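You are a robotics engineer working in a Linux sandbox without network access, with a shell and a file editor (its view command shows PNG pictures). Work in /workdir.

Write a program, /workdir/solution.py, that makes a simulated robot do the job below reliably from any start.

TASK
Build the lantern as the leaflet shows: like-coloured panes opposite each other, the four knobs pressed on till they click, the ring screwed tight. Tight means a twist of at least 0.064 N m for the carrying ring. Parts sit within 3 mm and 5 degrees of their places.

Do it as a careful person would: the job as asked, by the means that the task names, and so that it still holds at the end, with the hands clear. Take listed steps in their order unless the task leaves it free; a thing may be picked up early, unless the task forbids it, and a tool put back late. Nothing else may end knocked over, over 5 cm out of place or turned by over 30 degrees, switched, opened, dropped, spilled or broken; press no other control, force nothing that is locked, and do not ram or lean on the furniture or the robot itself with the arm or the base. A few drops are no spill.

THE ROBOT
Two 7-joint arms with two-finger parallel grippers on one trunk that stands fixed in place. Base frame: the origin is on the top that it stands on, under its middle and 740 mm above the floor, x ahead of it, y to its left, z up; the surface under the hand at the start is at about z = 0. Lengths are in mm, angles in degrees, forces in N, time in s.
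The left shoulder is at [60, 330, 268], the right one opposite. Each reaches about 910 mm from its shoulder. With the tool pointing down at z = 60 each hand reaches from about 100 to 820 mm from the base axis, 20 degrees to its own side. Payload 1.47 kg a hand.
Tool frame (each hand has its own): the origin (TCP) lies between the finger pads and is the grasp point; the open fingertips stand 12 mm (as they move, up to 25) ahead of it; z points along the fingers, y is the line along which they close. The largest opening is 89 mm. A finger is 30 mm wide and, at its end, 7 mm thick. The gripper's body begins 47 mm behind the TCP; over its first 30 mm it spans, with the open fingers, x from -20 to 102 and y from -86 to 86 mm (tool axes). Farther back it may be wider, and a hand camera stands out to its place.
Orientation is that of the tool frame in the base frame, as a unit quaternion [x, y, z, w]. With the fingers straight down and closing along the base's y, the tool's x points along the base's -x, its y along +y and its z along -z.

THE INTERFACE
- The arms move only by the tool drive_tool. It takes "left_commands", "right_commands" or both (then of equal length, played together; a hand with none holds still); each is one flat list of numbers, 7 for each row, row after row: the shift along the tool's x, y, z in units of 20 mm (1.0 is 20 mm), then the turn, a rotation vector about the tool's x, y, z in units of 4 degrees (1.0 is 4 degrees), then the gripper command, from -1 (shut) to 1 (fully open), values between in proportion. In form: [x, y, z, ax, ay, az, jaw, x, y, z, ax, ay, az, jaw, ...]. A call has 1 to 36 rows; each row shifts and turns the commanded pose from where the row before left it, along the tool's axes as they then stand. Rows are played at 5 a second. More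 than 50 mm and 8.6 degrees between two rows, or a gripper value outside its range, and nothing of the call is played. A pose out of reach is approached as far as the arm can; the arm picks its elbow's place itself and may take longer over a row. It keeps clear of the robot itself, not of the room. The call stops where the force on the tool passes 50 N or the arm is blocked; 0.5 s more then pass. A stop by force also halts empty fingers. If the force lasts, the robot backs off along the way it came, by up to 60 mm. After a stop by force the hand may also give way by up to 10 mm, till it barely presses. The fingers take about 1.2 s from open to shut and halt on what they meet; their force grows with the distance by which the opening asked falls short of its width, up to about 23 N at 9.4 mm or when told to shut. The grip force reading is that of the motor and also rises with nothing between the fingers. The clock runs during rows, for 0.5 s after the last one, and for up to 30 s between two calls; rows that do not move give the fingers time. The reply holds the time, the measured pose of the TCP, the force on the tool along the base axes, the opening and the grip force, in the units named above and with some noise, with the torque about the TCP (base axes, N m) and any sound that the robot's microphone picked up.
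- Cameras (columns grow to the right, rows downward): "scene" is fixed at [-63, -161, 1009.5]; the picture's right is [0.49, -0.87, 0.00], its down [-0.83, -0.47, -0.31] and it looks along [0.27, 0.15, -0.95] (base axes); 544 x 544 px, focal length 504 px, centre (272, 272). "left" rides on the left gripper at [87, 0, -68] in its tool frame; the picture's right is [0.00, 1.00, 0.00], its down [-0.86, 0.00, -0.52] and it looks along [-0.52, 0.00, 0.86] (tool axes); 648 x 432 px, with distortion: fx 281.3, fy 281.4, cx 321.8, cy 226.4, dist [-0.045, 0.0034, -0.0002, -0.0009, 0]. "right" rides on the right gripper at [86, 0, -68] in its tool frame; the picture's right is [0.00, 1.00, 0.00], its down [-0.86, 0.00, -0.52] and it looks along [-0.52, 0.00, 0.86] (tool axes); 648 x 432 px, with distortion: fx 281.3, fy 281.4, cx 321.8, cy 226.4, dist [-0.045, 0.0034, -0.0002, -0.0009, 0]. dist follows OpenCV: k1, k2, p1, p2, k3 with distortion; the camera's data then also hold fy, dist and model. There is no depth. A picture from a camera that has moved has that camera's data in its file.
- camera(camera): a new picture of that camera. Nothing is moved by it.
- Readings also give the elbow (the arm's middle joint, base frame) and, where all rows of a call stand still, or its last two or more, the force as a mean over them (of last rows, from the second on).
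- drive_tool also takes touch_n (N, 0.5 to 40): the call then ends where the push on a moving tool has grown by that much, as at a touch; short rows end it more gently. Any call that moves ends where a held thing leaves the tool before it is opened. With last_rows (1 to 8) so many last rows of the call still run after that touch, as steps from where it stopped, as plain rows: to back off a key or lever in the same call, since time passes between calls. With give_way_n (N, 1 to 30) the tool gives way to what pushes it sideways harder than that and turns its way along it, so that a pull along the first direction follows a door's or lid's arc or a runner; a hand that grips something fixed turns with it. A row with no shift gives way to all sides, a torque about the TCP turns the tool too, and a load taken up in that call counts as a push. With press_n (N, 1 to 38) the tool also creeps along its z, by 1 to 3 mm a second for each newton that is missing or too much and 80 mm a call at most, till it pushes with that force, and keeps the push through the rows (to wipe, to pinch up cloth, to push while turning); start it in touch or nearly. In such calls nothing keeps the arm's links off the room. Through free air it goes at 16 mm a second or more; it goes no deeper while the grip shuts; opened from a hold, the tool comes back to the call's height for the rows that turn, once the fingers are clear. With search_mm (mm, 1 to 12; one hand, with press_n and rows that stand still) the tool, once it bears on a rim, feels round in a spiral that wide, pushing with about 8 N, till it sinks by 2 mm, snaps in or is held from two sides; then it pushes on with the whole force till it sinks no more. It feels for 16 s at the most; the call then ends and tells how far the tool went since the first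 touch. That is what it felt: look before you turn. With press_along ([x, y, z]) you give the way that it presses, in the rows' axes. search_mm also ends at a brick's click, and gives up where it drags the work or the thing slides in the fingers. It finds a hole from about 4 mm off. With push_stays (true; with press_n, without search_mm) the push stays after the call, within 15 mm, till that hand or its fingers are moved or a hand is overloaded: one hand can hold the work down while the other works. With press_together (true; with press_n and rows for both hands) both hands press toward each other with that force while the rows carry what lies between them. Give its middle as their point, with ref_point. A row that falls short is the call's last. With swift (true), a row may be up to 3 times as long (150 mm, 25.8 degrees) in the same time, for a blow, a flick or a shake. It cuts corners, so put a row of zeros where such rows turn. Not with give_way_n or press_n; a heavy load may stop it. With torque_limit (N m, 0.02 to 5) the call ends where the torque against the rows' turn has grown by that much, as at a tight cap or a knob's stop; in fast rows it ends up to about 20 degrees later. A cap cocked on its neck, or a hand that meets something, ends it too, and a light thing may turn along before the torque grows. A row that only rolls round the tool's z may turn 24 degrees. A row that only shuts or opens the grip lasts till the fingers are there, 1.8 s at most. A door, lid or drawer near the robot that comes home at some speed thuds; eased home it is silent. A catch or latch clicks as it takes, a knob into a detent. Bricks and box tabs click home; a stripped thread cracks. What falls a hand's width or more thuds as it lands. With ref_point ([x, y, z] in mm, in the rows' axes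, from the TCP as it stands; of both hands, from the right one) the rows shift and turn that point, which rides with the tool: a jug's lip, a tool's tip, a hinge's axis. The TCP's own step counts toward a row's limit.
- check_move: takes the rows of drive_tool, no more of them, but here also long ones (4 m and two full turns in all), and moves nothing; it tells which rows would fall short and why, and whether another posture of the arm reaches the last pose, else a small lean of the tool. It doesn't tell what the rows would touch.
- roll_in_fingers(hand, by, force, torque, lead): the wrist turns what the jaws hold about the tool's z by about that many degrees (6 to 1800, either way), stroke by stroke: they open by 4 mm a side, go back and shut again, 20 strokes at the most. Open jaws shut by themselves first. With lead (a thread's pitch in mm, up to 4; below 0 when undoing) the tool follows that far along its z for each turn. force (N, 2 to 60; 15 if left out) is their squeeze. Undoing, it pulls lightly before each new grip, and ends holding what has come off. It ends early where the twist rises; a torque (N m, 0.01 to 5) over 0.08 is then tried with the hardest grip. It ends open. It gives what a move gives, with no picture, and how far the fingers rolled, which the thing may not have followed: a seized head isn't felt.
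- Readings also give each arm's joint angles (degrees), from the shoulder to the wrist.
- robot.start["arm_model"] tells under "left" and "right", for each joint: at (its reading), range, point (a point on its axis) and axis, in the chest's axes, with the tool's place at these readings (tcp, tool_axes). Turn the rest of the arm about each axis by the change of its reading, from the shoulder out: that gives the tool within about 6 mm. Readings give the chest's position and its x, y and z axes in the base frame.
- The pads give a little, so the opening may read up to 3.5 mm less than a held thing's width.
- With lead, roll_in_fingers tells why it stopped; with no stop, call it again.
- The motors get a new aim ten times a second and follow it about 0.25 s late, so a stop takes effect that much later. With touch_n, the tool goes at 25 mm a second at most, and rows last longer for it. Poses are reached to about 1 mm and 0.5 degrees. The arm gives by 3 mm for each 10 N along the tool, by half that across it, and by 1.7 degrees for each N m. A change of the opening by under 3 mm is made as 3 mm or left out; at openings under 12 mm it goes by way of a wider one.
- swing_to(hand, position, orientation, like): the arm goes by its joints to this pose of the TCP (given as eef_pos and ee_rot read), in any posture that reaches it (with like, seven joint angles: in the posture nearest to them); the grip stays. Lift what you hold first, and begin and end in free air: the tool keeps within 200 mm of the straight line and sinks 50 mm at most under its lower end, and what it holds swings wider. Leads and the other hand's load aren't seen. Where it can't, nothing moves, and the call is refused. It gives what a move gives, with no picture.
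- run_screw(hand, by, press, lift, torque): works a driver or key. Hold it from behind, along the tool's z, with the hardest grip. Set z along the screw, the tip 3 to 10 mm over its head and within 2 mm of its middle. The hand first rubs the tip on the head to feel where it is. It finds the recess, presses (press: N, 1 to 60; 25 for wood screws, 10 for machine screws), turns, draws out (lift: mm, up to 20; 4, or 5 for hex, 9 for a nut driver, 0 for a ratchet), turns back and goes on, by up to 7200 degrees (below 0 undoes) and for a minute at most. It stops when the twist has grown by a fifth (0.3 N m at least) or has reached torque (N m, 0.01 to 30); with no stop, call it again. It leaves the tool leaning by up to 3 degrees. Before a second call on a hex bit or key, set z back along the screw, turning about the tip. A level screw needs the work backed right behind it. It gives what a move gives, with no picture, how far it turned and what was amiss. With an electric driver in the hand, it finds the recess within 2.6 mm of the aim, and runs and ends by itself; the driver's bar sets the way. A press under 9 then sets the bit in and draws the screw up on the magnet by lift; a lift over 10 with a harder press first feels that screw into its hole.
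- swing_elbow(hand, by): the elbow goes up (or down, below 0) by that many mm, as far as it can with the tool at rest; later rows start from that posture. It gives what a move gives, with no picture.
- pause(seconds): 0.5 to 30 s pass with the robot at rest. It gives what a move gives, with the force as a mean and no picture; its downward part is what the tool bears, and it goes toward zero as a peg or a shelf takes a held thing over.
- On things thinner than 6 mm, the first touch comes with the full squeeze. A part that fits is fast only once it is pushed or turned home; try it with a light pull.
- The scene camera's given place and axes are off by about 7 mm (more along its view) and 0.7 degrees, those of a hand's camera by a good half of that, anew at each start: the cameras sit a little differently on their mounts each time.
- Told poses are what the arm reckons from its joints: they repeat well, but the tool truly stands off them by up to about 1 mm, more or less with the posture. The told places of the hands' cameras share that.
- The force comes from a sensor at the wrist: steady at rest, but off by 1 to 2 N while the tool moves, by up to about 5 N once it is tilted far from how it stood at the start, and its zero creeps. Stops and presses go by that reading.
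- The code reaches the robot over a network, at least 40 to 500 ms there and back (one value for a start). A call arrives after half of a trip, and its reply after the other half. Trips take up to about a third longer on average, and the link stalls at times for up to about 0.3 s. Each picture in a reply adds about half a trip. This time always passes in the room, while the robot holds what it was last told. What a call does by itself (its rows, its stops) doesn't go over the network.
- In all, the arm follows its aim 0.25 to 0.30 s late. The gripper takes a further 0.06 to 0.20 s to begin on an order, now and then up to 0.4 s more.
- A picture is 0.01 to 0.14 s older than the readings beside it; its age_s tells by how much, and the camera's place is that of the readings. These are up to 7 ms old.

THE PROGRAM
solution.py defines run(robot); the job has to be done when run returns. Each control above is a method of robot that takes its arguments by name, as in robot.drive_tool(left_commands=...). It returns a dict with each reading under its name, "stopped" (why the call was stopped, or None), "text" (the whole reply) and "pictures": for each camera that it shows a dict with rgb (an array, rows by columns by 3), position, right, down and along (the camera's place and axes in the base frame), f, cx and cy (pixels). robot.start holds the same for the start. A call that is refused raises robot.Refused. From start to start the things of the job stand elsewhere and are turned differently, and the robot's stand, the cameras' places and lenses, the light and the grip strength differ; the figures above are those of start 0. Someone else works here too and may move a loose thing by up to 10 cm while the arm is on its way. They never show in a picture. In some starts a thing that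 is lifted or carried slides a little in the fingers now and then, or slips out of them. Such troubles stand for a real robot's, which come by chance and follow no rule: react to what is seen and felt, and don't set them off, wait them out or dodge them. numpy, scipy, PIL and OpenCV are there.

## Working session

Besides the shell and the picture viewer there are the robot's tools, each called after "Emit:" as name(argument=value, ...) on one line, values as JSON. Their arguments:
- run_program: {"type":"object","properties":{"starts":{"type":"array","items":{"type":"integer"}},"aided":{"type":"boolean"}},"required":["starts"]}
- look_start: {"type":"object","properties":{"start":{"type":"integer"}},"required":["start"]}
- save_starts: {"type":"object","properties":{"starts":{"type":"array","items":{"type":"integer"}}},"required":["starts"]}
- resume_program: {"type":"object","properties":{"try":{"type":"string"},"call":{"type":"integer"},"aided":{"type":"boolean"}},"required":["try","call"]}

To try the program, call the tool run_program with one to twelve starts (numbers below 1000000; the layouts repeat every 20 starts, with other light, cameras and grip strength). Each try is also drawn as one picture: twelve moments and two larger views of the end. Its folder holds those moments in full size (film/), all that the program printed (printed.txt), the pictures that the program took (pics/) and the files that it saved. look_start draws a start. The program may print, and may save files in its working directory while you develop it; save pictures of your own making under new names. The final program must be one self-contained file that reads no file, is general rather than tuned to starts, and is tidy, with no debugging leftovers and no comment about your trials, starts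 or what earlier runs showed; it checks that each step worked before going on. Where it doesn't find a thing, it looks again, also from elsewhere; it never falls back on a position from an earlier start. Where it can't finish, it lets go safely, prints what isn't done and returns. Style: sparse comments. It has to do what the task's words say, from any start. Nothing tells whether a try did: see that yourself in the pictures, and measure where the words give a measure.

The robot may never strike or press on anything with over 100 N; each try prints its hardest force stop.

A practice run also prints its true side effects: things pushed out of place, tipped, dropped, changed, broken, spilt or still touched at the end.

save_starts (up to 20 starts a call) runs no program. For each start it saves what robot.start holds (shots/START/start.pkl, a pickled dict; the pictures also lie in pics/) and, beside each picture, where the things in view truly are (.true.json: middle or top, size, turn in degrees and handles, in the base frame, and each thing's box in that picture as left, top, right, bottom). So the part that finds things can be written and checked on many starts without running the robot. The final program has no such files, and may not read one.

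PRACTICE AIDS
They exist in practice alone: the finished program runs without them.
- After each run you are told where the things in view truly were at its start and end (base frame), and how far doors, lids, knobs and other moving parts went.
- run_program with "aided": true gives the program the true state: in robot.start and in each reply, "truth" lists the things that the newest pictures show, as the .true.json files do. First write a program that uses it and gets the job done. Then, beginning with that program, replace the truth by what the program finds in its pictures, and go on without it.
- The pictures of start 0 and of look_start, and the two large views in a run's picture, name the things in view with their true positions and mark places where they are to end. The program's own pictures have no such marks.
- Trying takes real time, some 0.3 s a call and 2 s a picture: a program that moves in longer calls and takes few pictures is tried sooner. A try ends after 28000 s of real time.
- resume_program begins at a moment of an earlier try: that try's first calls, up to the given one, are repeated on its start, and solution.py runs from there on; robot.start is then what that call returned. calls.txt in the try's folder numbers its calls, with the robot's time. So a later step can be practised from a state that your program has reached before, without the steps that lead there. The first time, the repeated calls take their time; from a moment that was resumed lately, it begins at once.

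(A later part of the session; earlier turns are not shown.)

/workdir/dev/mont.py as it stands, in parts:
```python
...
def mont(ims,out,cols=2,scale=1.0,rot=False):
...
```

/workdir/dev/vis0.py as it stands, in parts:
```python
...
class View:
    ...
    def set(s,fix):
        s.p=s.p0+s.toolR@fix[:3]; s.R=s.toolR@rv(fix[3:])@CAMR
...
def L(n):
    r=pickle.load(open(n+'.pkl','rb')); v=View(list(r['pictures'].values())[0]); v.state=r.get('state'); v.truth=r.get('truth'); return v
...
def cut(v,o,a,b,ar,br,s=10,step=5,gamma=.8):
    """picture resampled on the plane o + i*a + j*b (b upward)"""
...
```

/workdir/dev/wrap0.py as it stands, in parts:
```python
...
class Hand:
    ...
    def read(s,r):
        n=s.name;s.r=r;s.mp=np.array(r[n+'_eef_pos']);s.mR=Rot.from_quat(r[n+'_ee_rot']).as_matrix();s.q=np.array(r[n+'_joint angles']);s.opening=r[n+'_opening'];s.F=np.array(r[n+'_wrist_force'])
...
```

View /workdir/pics/m.png

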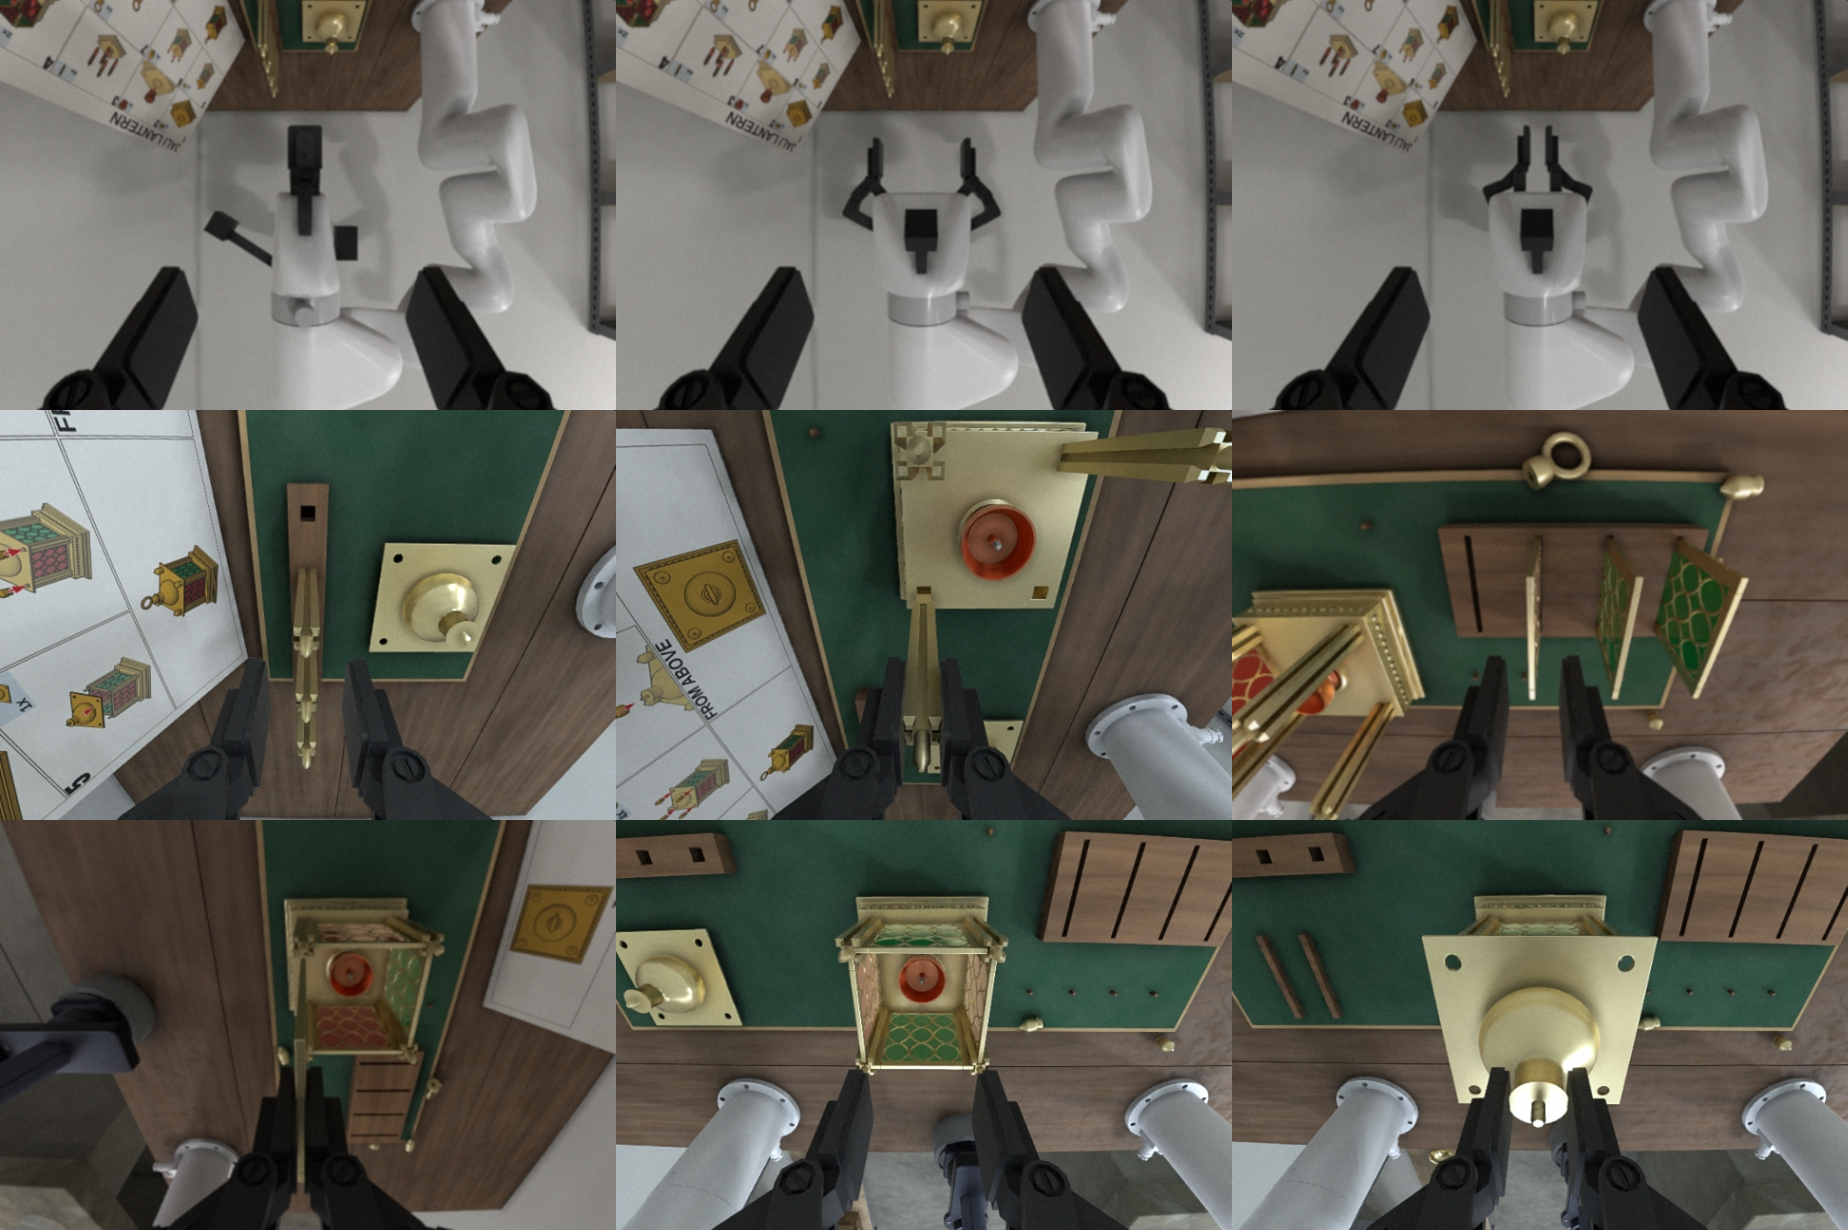

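```bash
cd /workdir; ls; ls dev runs; cat dev/base0.py dev/kin0.py dev/wrap0.py
```

```text
dev
pics
runs
shots
solution.py
start0
dev:
ba.py
base0.py
c0.pkl
cal5.pkl
cal5b.pkl
e1.py
e2.py
e3.py
e4.py
kin0.py
mont.py
t1.py
t2.py
t3.py
t4.py
t5.py
t6.py
vis0.py
wrap0.py
zoom.py

runs:
002_start3
003_start0
004_start0
005_start11
005_start12
005_start18
005_start6
006_start12
import numpy as np, cv2, pickle, time
from scipy.spatial.transform import Rotation as Rot
def rz(a): return Rot.from_euler('z',a,degrees=True).as_matrix()
def ry(a): return Rot.from_euler('y',a,degrees=True).as_matrix()
def rx(a): return Rot.from_euler('x',a,degrees=True).as_matrix()
DOWN=np.diag([-1.,1,-1])
class H:
    def __init__(s,robot):
        s.r=robot; s.last=robot.start; s.jaw={'left':1.,'right':1.}; s.n=0
    def pose(s,h):
        return np.array(s.last[h+'_eef_pos'],float), Rot.from_quat(s.last[h+'_ee_rot']).as_matrix()
    def rows(s,p0,R0,p1,R1,jaw,v=40,w=8):
        rv=Rot.from_matrix(R0.T@R1).as_rotvec()
        n=int(max(1,np.ceil(np.linalg.norm(p1-p0)/v),np.ceil(np.degrees(np.linalg.norm(rv))/w)))
        out=[];R=R0
        for i in range(n):
            out.append(list(R.T@(p1-p0)/n/20)+list(np.degrees(rv)/n/4)+[jaw])
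            R=R@Rot.from_rotvec(rv/n).as_matrix()
        return out
    def drive(s,h,rows,**k):
        for i in range(0,len(rows),36):
            s.last=s.r.drive_tool(**{h+'_commands':[float(x) for r in rows[i:i+36] for x in r]},**k)
            if s.last['stopped']: print('STOP',s.last['stopped']); break
        return s.last
    def go(s,h,p,R=None,jaw=None,v=40,w=8,**k):
        p0,R0=s.pose(h)
        if R is None: R=R0
        if jaw is not None: s.jaw[h]=jaw
        return s.drive(h,s.rows(p0,R0,np.array(p,float),R,s.jaw[h],v,w),**k)
    def grip(s,h,jaw):
        s.jaw[h]=jaw
        return s.drive(h,[[0]*6+[jaw]])
    def snap(s,c,name):
        r=s.r.camera(camera=c)
        pickle.dump(r,open(name+'.pkl','wb'))
        return r
CAMR=np.array([[0,1,0],[-0.8556,0,-0.5177],[-0.5177,0,0.8556]]).T
def view(target,dist,yaw,pitch):
    """tool pose whose camera looks at target; pitch 0 = camera looks straight down"""
    R=rz(yaw)@ry(31.18-pitch)@DOWN
    al=R@CAMR[:,2]
    return np.array(target,float)-al*dist-R@np.array([87,0,-68.]),R
def rodrigues(axis, angle):
    k = np.array([[0, -axis[2], axis[1]], [axis[2], 0, -axis[0]], [-axis[1], axis[0], 0]])
    a = angle[:, None, None]
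    return np.eye(3) + np.sin(a) * k + (1 - np.cos(a)) * (k @ k)
class Arm:
    def __init__(s,m,chest):
        s.at=np.array(m['at']); s.lim=np.array(m['range']); s.pt=np.array(m['point'])+chest
        s.ax=np.array(m['axis']); s.ax/=np.linalg.norm(s.ax,axis=1)[:,None]
        s.tcp=np.array(m['tcp'])+chest; s.R=Rot.from_matrix(np.array(m['tool_axes']).T).as_matrix()
    def fk(s,q):
        q=np.atleast_2d(q); n=len(q)
        R=np.tile(np.eye(3),(n,1,1)); t=np.zeros((n,3)); P=[];A=[]
        for i in range(7):
            r=rodrigues(s.ax[i],np.radians(q[:,i]-s.at[i]))
            P.append(R@s.pt[i]+t); A.append(R@s.ax[i])
            R=R@r; t=P[-1]-R@s.pt[i]
        return R@s.tcp+t,R@s.R,np.stack(P,1),np.stack(A,1)
    def strain(s,q):
        lo=np.maximum(0,s.lim[:,0]+25-q); hi=np.maximum(0,q-s.lim[:,1]+25)
        w=np.array([0,.3,1,0,.1,0,0])
        return (w*q**2+8*lo**2+8*hi**2).sum(-1)/1e3, w*q-8*lo+8*hi
    def ik(s,p,R,q,it=50):
        q=np.array(np.atleast_2d(q),float)
        for k in range(it):
            pp,RR,P,A=s.fk(q)
            e=np.c_[p-pp,200*Rot.from_matrix(R@RR.transpose(0,2,1)).as_rotvec()]
            J=np.concatenate([np.cross(A,pp[:,None]-P),200*A],2).transpose(0,2,1)
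            Ji=J.transpose(0,2,1)@np.linalg.inv(J@J.transpose(0,2,1)+50*np.eye(6))
            dq=np.degrees((Ji@e[...,None])[...,0])
            if k<it-6:
                g=-.25*s.strain(q)[1][...,None]
                dq+=np.clip((g-Ji@(J@g))[...,0],-60,60)
            dq*=np.minimum(1,20/np.abs(dq).max(1,keepdims=True).clip(1e-9))
            q=np.clip(q+dq,s.lim[:,0]+2,s.lim[:,1]-2)
        return q,np.linalg.norm(e,axis=1)<1
    def postures(s,p,R):
        d=p-s.pt[0]; j1=np.degrees(np.arctan2(d[1],d[0]))*s.ax[0,2]
        seeds=[[j1,0,0,120,a,b,c] for a,b in((0,50),(0,-30),(90,60),(-90,60),(150,60),(-150,60)) for c in(-120,0,120)]
        q,ok=s.ik(p,R,seeds); q=q[ok]; out=[]
        for i in np.argsort(s.strain(q)[0]):
            if all(np.abs(q[i]-o).max()>25 for o in out): out.append(q[i])
        return out
np.set_printoptions(suppress=True,linewidth=170,precision=1)
LOG=open('log.txt','w')
def log(*a): print(*a,file=LOG,flush=True)
def tip(w): return np.sqrt(55**2-(w/2-8.93)**2)-30
class Hand:
    def __init__(s,robot,name):
        s.robot=robot;s.name=name;st=robot.start
        s.arm=Arm(st['arm_model'][name],np.array([0,0,268.]));s.read(st);s.sync();s.jaw=1. if s.opening>80 else (-1 if st[name+'_finger_force']>10 else (s.opening-43.9)/44.9)
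    def read(s,r):
        n=s.name;s.r=r;s.mp=np.array(r[n+'_eef_pos']);s.mR=Rot.from_quat(r[n+'_ee_rot']).as_matrix();s.q=np.array(r[n+'_joint angles']);s.opening=r[n+'_opening'];s.F=np.array(r[n+'_wrist_force'])
    def sync(s): s.p,s.R=s.mp.copy(),s.mR.copy()
    def note(s,t):
        r=s.r;ex=[l for l in r['text'].split('\n') if not l.startswith(('left','right','chest','time'))]
        log('%5.1f'%r['time'],s.name,t,s.mp,(s.mp-s.p),'F',s.F,'T',r[s.name+'_ft_torque'],'op',s.opening,r[s.name+'_finger_force'],ex)
    def drive(s,rows,tag='',**k):
        s.read(s.robot.drive_tool(**{s.name+'_commands':[float(x) for r in rows for x in r]},**k));s.note(tag)
        if s.r['stopped'] or 'press_n' in k: s.sync()
    def go(s,p,R=None,v=40,w=8,wait=0,tag='go',**k):
        p=np.array(p,float);R1=s.R if R is None else R
        rv=Rot.from_matrix(s.R.T@R1).as_rotvec();d=p-s.p
        n=int(min(36-wait,max(1,np.ceil(np.linalg.norm(d)/v),np.ceil(np.degrees(np.linalg.norm(rv))/w))))
        rows=[list((s.R@Rot.from_rotvec(rv*i/n).as_matrix()).T@d/n/20)+list(np.degrees(rv)/n/4)+[s.jaw] for i in range(n)]+[[0]*6+[s.jaw]]*wait
        s.p,s.R=p,R1;s.drive(rows,tag,**k)
    def by(s,d,**k): s.go(s.p+d,**k)
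    def grip(s,w):
        s.jaw=float(np.clip((w-43.9)/44.9,-1,1)) if w>0 else -1.;s.drive([[0]*6+[s.jaw]],'grip')
    def press(s,f,n=8,**k): s.drive([[0]*6+[s.jaw]]*n,'press',press_n=f,**k)
    def swing(s,p,R):
        p=np.array(p,float);Q=s.arm.postures(p,R)
        Q.sort(key=lambda q:s.arm.strain(q)[0]+np.abs(q-s.q).max()/150)
        for q in Q[:3]:
            try: r=s.robot.swing_to(hand=s.name,position=[float(x) for x in p],orientation=[float(x) for x in Rot.from_matrix(R).as_quat()],like=[float(x) for x in q])
            except s.robot.Refused as e: log('refused',q,e);continue
            s.read(r);s.p,s.R=p,R;s.note('swing %s'%q.round())
            if r['stopped']: s.sync()
            return
        raise RuntimeError('no swing')
    def snap(s,name):
        r=s.robot.camera(camera=s.name);r['state']={k:v for k,v in s.r.items() if k not in('pictures','text')}
        pickle.dump(r,open(name+'.pkl','wb'));log('snap',name)
        return r
def truth(r,name): return [t for t in r['truth'] if name in t['name']]
def tlog(r,name):
    for t in truth(r,name): log('   T',t['name'],t['centre'],t['yaw'],t['tilt'])
```

```bash
cd /workdir; cat dev/e4.py; cat dev/vis0.py; cat dev/mont.py dev/zoom.py
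```

```text
def run(robot):
    Lh,Rh=Hand(robot,'left'),Hand(robot,'right');U=np.array([0,0,1.])
    # portraits
    Lh.swing([330,130,330],rz(180)@DOWN)
    p,R=view([330,130,400],300,90,90);Rh.swing(p,R);Rh.snap('g0')
    Lh.swing([330,130,330],rz(90)@DOWN);Rh.snap('g1');Lh.grip(16);Rh.snap('g2')
    Rh.swing([330,-400,330],rz(-90)@DOWN)
    # plinth
    P=np.array([296,64,50.]);R=rz(100)@DOWN
    Lh.grip(60);Lh.swing(P+U*100,R);Lh.go(P+U*(tip(42)+.8),v=20);Lh.grip(0);Lh.by(U*20,v=5,wait=3);tlog(Lh.snap('plinth_held'),'plinth')
    P=np.array([300,70,50.]);Lh.go(P+U*45,rz(90)@DOWN,v=10,w=3);Lh.go(P+U*20,v=3,touch_n=6);Lh.grip(60);Lh.by(U*70);tlog(Lh.snap('plinth_down'),'plinth')
    # burner
    R=rz(90)@DOWN;B=np.array([417,97,44.])
    Lh.go(B+U*70,R);Lh.snap('burner_pre');Lh.go(B+U*8,v=20);Lh.grip(0);Lh.by(U*60);Lh.snap('burner_held')
    Lh.go(P+U*55);Lh.snap('burner_over');Lh.go(P+U*34,v=2,touch_n=4);Lh.grip(56);Lh.by(U*100);tlog(Lh.snap('burner_down'),'burner')
    # posts
    Lh.grip(32)
    for i,(a,b) in enumerate([(1,-1),(-1,-1),(1,1),(-1,1)]):
        S=np.array([401,266+50*i,124.]);Lh.go([Lh.p[0],Lh.p[1],210]);Lh.go(S+U*60);Lh.snap('post%d_pre'%i);Lh.go(S+U*2,v=20);Lh.grip(0)
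        Lh.by(U*20,v=5);Lh.go(S+U*160);Lh.snap('post%d_held'%i)
        T=P+[43*a,43*b,96];Lh.go([T[0],T[1],284]);Lh.go(T+U*22,wait=1);Lh.snap('post%d_over'%i);Lh.go(T-U*3,v=2,touch_n=5)
        if Lh.p[2]>T[2]+3: Lh.press(10,search_mm=3)
        Lh.grip(32);Lh.by(U*70);tlog(Lh.snap('post%d_down'%i),'post')
    Lh.swing([330,400,330],rz(90)@DOWN)
    Rh.grip(22)
    for i,(a,b) in enumerate([(0,1),(0,-1),(1,0),(-1,0)]):
        S=np.array([371,-67-50*i,109.]);R=rz(-180)@DOWN
        Rh.swing(S+U*150,R);Rh.go(S+U*50);Rh.snap('pane%d_pre'%i);Rh.go(S+U*5,v=15);Rh.grip(0);Rh.by(U*20,v=5);Rh.go(S+U*175);Rh.snap('pane%d_held'%i)
        T=P+[43*a,43*b,98];R=rz(-180 if b else -90)@DOWN
        Rh.swing(T+U*130,R);Rh.go(T+U*113,wait=1);Rh.snap('pane%d_over'%i);Rh.go(T+U*80,v=2,touch_n=4)
        if Rh.p[2]>T[2]+83: Rh.press(8,search_mm=3)
        Rh.go([Rh.p[0],Rh.p[1],T[2]-3],v=5,touch_n=6)
        Rh.grip(22);Rh.by(U*110);tlog(Rh.snap('pane%d_down'%i),'pane')
    Rh.swing([330,-400,330],rz(-90)@DOWN)
    Lh.grip(44);R=rz(180)@DOWN
    Lh.swing(P+U*190,R);Lh.snap('pins')
    S=np.array([281,346,84.]);Lh.swing(S+U*160,R);Lh.go(S+U*60);Lh.snap('roof_pre');Lh.go(S+U*9,v=15);Lh.grip(0);Lh.by(U*20,v=5,wait=2);Lh.go(S+U*180);tlog(Lh.snap('roof_held'),'roof')
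    T=P+U*(94+64+9);Lh.go([T[0],T[1],264]);Lh.go(T+U*24,wait=1);Lh.snap('roof_over');Lh.go(T-U*4,v=2,touch_n=6);Lh.grip(44);Lh.by(U*70);r=Lh.snap('roof_down');tlog(r,'')
import numpy as np, cv2, pickle
from scipy.spatial.transform import Rotation as Rot
np.set_printoptions(suppress=True,linewidth=170,precision=2)
MOUNT=np.array([86.5,0,-68.])
CAMR=np.array([[0,1,0],[-0.8556,0,-0.5177],[-0.5177,0,0.8556]]).T
def rv(v): return Rot.from_rotvec(np.radians(v)).as_matrix()
def rz(a): return rv([0,0,a])
class View:
    def __init__(s,c,fix=np.zeros(6)):
        s.rgb=c['rgb']; s.img=cv2.GaussianBlur(s.rgb.astype(np.float32),(0,0),.6)
        s.p0=np.array(c['position'],float); s.R0=Rot.from_matrix(np.array([c['right'],c['down'],c['along']]).T).as_matrix()
        s.f=np.array([c['f'],c.get('fy',c['f'])]); s.c=np.array([c['cx'],c['cy']]); s.d=np.array(c.get('dist',[0]*5),float)
        s.toolR=s.R0@CAMR.T; s.toolp=s.p0-s.toolR@MOUNT
        s.set(fix)
    def set(s,fix):
        s.p=s.p0+s.toolR@fix[:3]; s.R=s.toolR@rv(fix[3:])@CAMR
    def project(s,X):
        Y=(X-s.p)@s.R; x=Y[...,:2]/Y[...,2:].clip(1); r=(x**2).sum(-1,keepdims=True).clip(0,4)
        k1,k2,p1,p2,k3=s.d; a,b=x[...,:1],x[...,1:]
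        x=x*(1+r*(k1+r*(k2+r*k3)))+np.concatenate([2*p1*a*b+p2*(r+2*a*a),p1*(r+2*b*b)+2*p2*a*b],-1)
        return x*s.f+s.c
    def rays(s,uv):
        K=np.array([[s.f[0],0,s.c[0]],[0,s.f[1],s.c[1]],[0,0,1]])
        n=cv2.undistortPoints(np.array(uv,float).reshape(-1,1,2),K,s.d).reshape(-1,2)
        d=np.c_[n,np.ones(len(n))]@s.R.T
        return d/np.linalg.norm(d,axis=1)[:,None]
    def onz(s,uv,z):
        d=s.rays(uv); return s.p+d*((z-s.p[2])/d[:,2])[:,None]
    def sample(s,uv,img=None):
        uv=uv.astype(np.float32)
        return cv2.remap(s.img if img is None else img,uv[...,0],uv[...,1],cv2.INTER_LINEAR,borderMode=cv2.BORDER_REPLICATE)
def poly(c,step,gap=1.5,closed=True):
    c=np.array(c,float);P=[];T=[]
    for a,b in zip(c,np.roll(c,-1,0) if closed else c[1:]):
        L=np.linalg.norm(b-a);t=(b-a)/L
        s=np.linspace(gap,L-gap,max(2,int(L/step))); P.append(a+s[:,None]*t);T.append(np.tile(t,(len(s),1)))
    return np.vstack(P),np.vstack(T)
def square(h,c,step,gap=1.5): return poly(np.array([[h,h,0],[-h,h,0],[-h,-h,0],[h,-h,0]])+c,step,gap)
def circle(r,c,n):
    a=np.arange(n)*2*np.pi/n; return np.c_[r*np.cos(a),r*np.sin(a),0*a]+c,np.c_[-np.sin(a),np.cos(a),0*a]
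def join(parts): return np.vstack([p[0] for p in parts]),np.vstack([p[1] for p in parts])
def edges(v,X,T,reach):
    uv=v.project(X); t=v.project(X+.2*T)-uv; n=np.c_[t[:,1],-t[:,0]]; n/=np.linalg.norm(n,axis=1)[:,None]+1e-9
    s=np.arange(-reach-1,reach+1.01,.5)
    prof=v.sample(uv[:,None]+s[None,:,None]*n[:,None])
    g=np.linalg.norm(prof[:,2:]-prof[:,:-2],axis=2); s=s[1:-1]
    i=np.argmax((g*np.exp(-.5*(s/reach)**2))[:,1:-1],1)+1;k=np.arange(len(i))
    a,b,c=g[k,i-1],g[k,i],g[k,i+1]
    off=s[i]+.5*np.clip(.5*(a-c)/np.minimum(a-2*b+c,-1e-3),-1,1)
    h,w=v.img.shape[:2]
    ok=(uv[:,0]>3)&(uv[:,0]<w-4)&(uv[:,1]>3)&(uv[:,1]<h-4)&(b>5)&(b>=a)&(b>=c)
    return uv+off[:,None]*n,n,ok*np.minimum(1,b/15)
def fit(views,model,x,sig,reaches=(8,5,3,2,2),mask=None):
    x=np.array(x,float);x0=x.copy();sig=np.array(sig,float)
    for reach in reaches:
        obs=[]
        for v in views:
            X,T=model(x,v); e,n,w=edges(v,X,T,reach)
            if mask: w=w*mask(v,e)
            obs.append((e,n,w))
        w0=np.concatenate([o[2] for o in obs])
        f=lambda x:np.concatenate([((v.project(model(x,v)[0])-o[0])*o[1]).sum(1) for v,o in zip(views,obs)])
        r=f(x);J=np.array([(f(x+d)-r)/.01 for d in np.eye(len(x))*.01]).T;dx=0*x
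        for _ in range(6):
            w=w0/(1+((r+J@dx)/(reach/4))**2)
            dx=-np.linalg.solve((J.T*w)@J+np.diag(1/sig**2),(J.T*w)@r+(x-x0)/sig**2)
        x=x+dx
    r=f(x)
    return x,r,w0
def draw(v,X,s=2,box=None,col=(255,0,255)):
    uv=v.project(X)
    im=v.rgb[:,:,::-1]
    if box is None: box=(0,0,im.shape[1],im.shape[0])
    if box=='auto':
        lo=np.maximum(uv.min(0)-12,0).astype(int);hi=(uv.max(0)+12).astype(int);box=(*lo,*hi)
    im=cv2.resize(im[box[1]:box[3],box[0]:box[2]],None,fx=s,fy=s,interpolation=cv2.INTER_CUBIC)
    for u in (uv-box[:2]+.5)*s-.5: cv2.circle(im,(int(u[0]*16),int(u[1]*16)),12,col,-1,cv2.LINE_AA,4)
    return im
def L(n):
    r=pickle.load(open(n+'.pkl','rb')); v=View(list(r['pictures'].values())[0]); v.state=r.get('state'); v.truth=r.get('truth'); return v
def tip(w): return np.sqrt(55**2-(w/2-8.93)**2)-30
def seg(a,b,n):
    a,b=np.array(a,float),np.array(b,float); return a+np.linspace(0,1,n)[:,None]*(b-a),np.tile((b-a)/np.linalg.norm(b-a),(n,1))
def fingers(w,g=[15.07,-1.73,16,6.97,.12,-1.41,-14.71]):
    t=tip(w);P=[]
    for s in(1,-1):
        y=lambda d:s*(w/2+d)
        P+=[seg([g[0],y(3),t+g[1]],[g[0],y(6),t+g[1]],6),seg([g[2],y(g[3]),t-4],[g[2],y(g[3]),t-11],6),
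            seg([11,y(g[4]),t+g[5]],[-10,y(g[4]),t+g[5]],10),seg([g[6],y(g[4]),t-6],[g[6],y(g[4]),t-30],10)]
    return join(P)
PL=join([square(56.05,0,4)]+[square(5.25,[i*43,j*43,0],1.5) for i in(1,-1) for j in(1,-1)])
def model1(x,v):
    v.set(x[6:12])
    if v.kind=='p':
        R=rv([x[3],x[4],0])@rz(x[5]); return PL[0]@R.T+x[:3],PL[1]@R.T
    X,T=fingers(v.w); return X@v.toolR.T+v.toolp,T@v.toolR.T
def cut(v,o,a,b,ar,br,s=10,step=5,gamma=.8):
    """picture resampled on the plane o + i*a + j*b (b upward)"""
    i=np.arange(ar[0],ar[1],1/s);j=np.arange(br[1],br[0],-1/s)
    X=np.array(o,float)+i[None,:,None]*np.array(a,float)+j[:,None,None]*np.array(b,float)
    uv=v.project(X).astype(np.float32)
    im=cv2.remap(v.rgb[:,:,::-1].copy(),uv[...,0],uv[...,1],cv2.INTER_CUBIC)
    im=(255*(im/255.)**gamma).astype(np.uint8);ov=im.copy()
    for x in range(-(-ar[0]//step)*step,ar[1],step):
        X=int((x-ar[0])*s);cv2.line(ov,(X,0),(X,im.shape[0]),(255,255,0),1);cv2.putText(im,str(x),(X+2,12),0,.38,(0,255,255),1)
    for y in range(-(-br[0]//step)*step,br[1],step):
        Y=int((br[1]-y)*s);cv2.line(ov,(0,Y),(im.shape[1],Y),(255,255,0),1);cv2.putText(im,str(y),(2,Y-2),0,.38,(0,255,255),1)
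    return cv2.addWeighted(im,.75,ov,.25,0)
def side(v,o,ax=(0,0,1)):
    a=np.cross(np.array(o)-v.p,ax);return a/np.linalg.norm(a)
def tri(obs):
    A=np.zeros((3,3));b=np.zeros(3)
    for v,uv in obs:
        d=v.rays(uv)[0];M=np.eye(3)-np.outer(d,d);A+=M;b+=M@v.p
    return np.linalg.solve(A,b)
import sys; sys.path.insert(0,'/workdir/dev'); from mont import mont; from zoom import zoom
import cv2,sys,numpy as np
def mont(ims,out,cols=2,scale=1.0,rot=False):
    ims=[cv2.imread(i) if isinstance(i,str) else i for i in ims]
    if rot: ims=[cv2.rotate(i,cv2.ROTATE_180) for i in ims]
    if scale!=1: ims=[cv2.resize(i,None,fx=scale,fy=scale,interpolation=cv2.INTER_CUBIC if scale>1 else cv2.INTER_AREA) for i in ims]
    h=max(i.shape[0] for i in ims); w=max(i.shape[1] for i in ims)
    rows=(len(ims)+cols-1)//cols
    M=np.zeros((rows*h,cols*w,3),np.uint8)
    for k,i in enumerate(ims):
        M[k//cols*h:k//cols*h+i.shape[0],k%cols*w:k%cols*w+i.shape[1]]=i
    cv2.imwrite(out,M)
if __name__=='__main__':
    mont(sys.argv[4:],sys.argv[1],int(sys.argv[2]),float(sys.argv[3]))
import cv2,numpy as np
def zoom(f,x0,y0,x1,y1,s=6,step=10,gamma=1):
    im=cv2.imread(f) if isinstance(f,str) else f
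    c=im[y0:y1,x0:x1]
    if gamma!=1: c=(255*(c/255.)**gamma).astype(np.uint8)
    c=cv2.resize(c,None,fx=s,fy=s,interpolation=cv2.INTER_CUBIC)
    for x in range((x0+step-1)//step*step,x1,step):
        X=int((x-x0+.5)*s); cv2.line(c,(X,0),(X,8),(0,255,255),1); cv2.putText(c,str(x),(X-12,20),0,.38,(0,255,255),1)
    for y in range((y0+step-1)//step*step,y1,step):
        Y=int((y-y0+.5)*s); cv2.line(c,(0,Y),(8,Y),(0,255,255),1); cv2.putText(c,str(y),(10,Y+4),0,.38,(0,255,255),1)
    return c
```

View /workdir/start0/pics/000_scene.png

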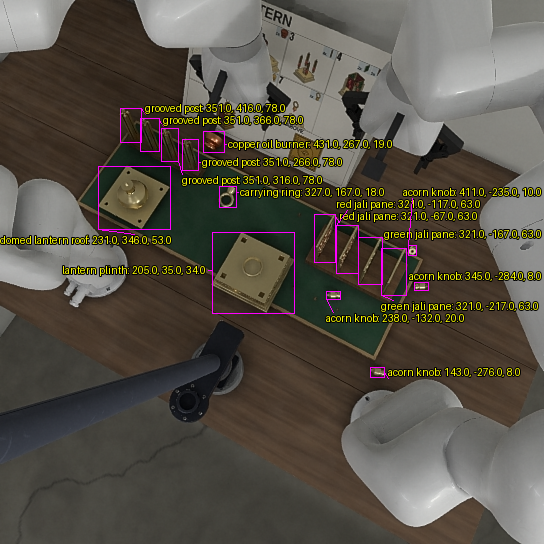

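```bash
cd /workdir; ls runs/006_start12 runs/006_start12/film | head -100; tail -30 runs/006_start12/log.txt; tail -3 runs/006_start12/calls.txt; ls shots/12 shots/12/*
```

```text
runs/006_start12:
burner_down.pkl
burner_held.pkl
burner_over.pkl
burner_pre.pkl
calls.txt
film
film.png
g0.pkl
g1.pkl
g2.pkl
log.txt
pane0_down.pkl
pane0_held.pkl
pane0_over.pkl
pane0_pre.pkl
pane1_down.pkl
pane1_held.pkl
pane1_over.pkl
pane1_pre.pkl
pane2_down.pkl
pane2_held.pkl
pane2_over.pkl
pane2_pre.pkl
pane3_down.pkl
pane3_held.pkl
pane3_over.pkl
pane3_pre.pkl
pics
pins.pkl
plinth_down.pkl
plinth_held.pkl
post0_down.pkl
post0_held.pkl
post0_over.pkl
post0_pre.pkl
post1_down.pkl
post1_held.pkl
post1_over.pkl
post1_pre.pkl
post2_down.pkl
post2_held.pkl
post2_over.pkl
post2_pre.pkl
post3_down.pkl
post3_held.pkl
post3_over.pkl
post3_pre.pkl
printed.txt
roof_down.pkl
roof_held.pkl
roof_over.pkl
roof_pre.pkl
solution.py

runs/006_start12/film:
00_0s.png
01_26s.png
02_44s.png
03_56s.png
04_74s.png
05_91s.png
06_111s.png
07_132s.png
08_159s.png
09_180s.png
10_217s.png
11_252s.png
snap roof_pre
235.9 left go [280.8 346.   92.4] [-0.2  0.  -0.6] F [-0.5  0.   0.5] T [-0.01, -0.07, 0.01] op 44.4 0.0 []
238.3 left grip [280.5 346.   92.5] [-0.5  0.  -0.5] F [-0.5  0.1  0.4] T [-0.02, -0.08, 0.01] op 24.8 28.1 []
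240.9 left go [280.5 346.  112.7] [-0.5  0.  -0.3] F [-0.5 -0.1 -3. ] T [0.01, -0.08, 0.01] op 24.8 27.7 []
242.3 left go [280.8 345.9 264. ] [-0.2 -0.1  0. ] F [ 0.  -0.1 -2.8] T [0.0, -0.03, 0.01] op 24.8 28.0 []
snap roof_held
   T domed lantern roof [282.0, 346.0, 224.0] -90.0 1
244.5 left go [300.1  69.4 263.9] [ 0.1 -0.6 -0.1] F [-0.4  0.2 -2.7] T [-0.03, -0.07, 0.0] op 24.8 28.1 []
245.5 left go [299.8  69.8 240.8] [-0.2 -0.2 -0.2] F [-0.7  0.2 -2.8] T [-0.04, -0.1, 0.0] op 24.8 28.2 []
snap roof_over
249.2 left go [300.   69.9 217.3] [ 0.  -0.1  4.3] F [-0.8  0.  -2.1] T [-0.02, -0.08, 0.0] op 24.8 28.1 ["stopped in row 14 (left hand): the force on the tool changed by as much as was asked; the commanded pose now lies on the row's line, as far along as the tool got"]
250.4 left grip [300.   69.9 217.3] [0. 0. 0.] F [-0.7 -0.2  0.2] T [0.01, -0.1, 0.01] op 44.8 0.0 []
251.4 left go [299.6  70.2 287.7] [-0.4  0.3  0.4] F [-0.8  0.3  0.6] T [-0.07, -0.14, 0.0] op 44.8 0.1 []
snap roof_down
   T lantern plinth [300.0, 69.0, 34.0] -179.0 0
   T copper oil burner [301.0, 70.0, 66.0] -3.0 0
   T grooved post [257.0, 112.0, 96.0] -89.0 0
   T red jali pane [300.0, 113.0, 97.0] 0.0 0
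   T grooved post [343.0, 113.0, 96.0] -90.0 0
   T green jali pane [343.0, 70.0, 97.0] 90.0 0
   T grooved post [257.0, 26.0, 96.0] -89.0 0
   T red jali pane [300.0, 27.0, 97.0] 0.0 0
   T grooved post [343.0, 27.0, 96.0] -90.0 0
   T green jali pane [257.0, 70.0, 97.0] 90.0 0
   T domed lantern roof [301.0, 70.0, 178.0] -90.0 0
   T acorn knob [192.0, -257.0, 13.0] 169.0 0
   T acorn knob [442.0, -258.0, 20.0] -160.0 87
   T acorn knob [225.0, -61.0, 20.0] -153.0 87
   T acorn knob [380.0, -259.0, 20.0] -118.0 87
   T carrying ring [457.0, -133.0, 14.0] 39.0 116
175 250.4 s drive_tool
176 251.4 s drive_tool
177 251.5 s camera
shots/12/start.pkl

shots/12:
pics
start.pkl

shots/12/pics:
000_left.json
000_left.png
000_left.true.json
000_right.json
000_right.png
000_right.true.json
000_scene.json
000_scene.png
000_scene.true.json
```

```bash
cd /workdir; cat > dev/t7.py <<'E'
exec(open('dev/vis0.py').read())
ims=[]
for n,a in (('g0',(1,0,0)),('g1',(1,0,0)),('g2',(1,0,0))):
    v=L('runs/006_start12/'+n); v.set(np.array([-4.05,2.28,3.71,.13,.04,.13]))
    print(v.p)
    ims.append(cut(v,[330,130,330],a,[0,0,1],(-130,130),(-40,260),s=2.4,step=20))
mont(ims,'pics/a.png',3)
E
python dev/t7.py
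```

```text
[ 329.13 -164.92  403.22]
[ 329.12 -164.92  403.12]
[ 329.12 -164.92  403.12]
```

View /workdir/pics/a.png

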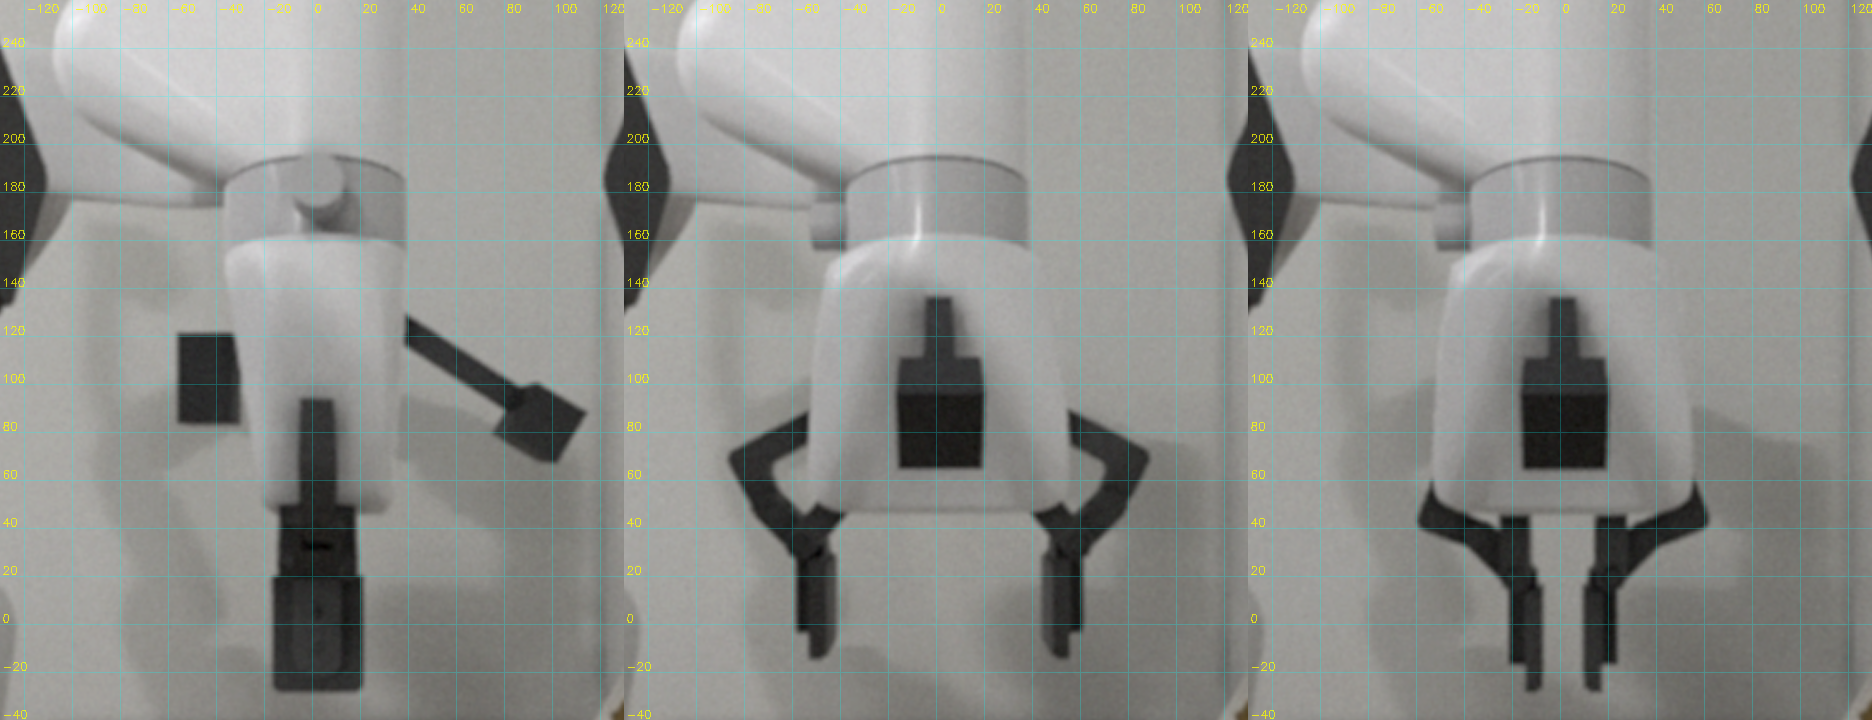

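View /workdir/runs/006_start12/film.png

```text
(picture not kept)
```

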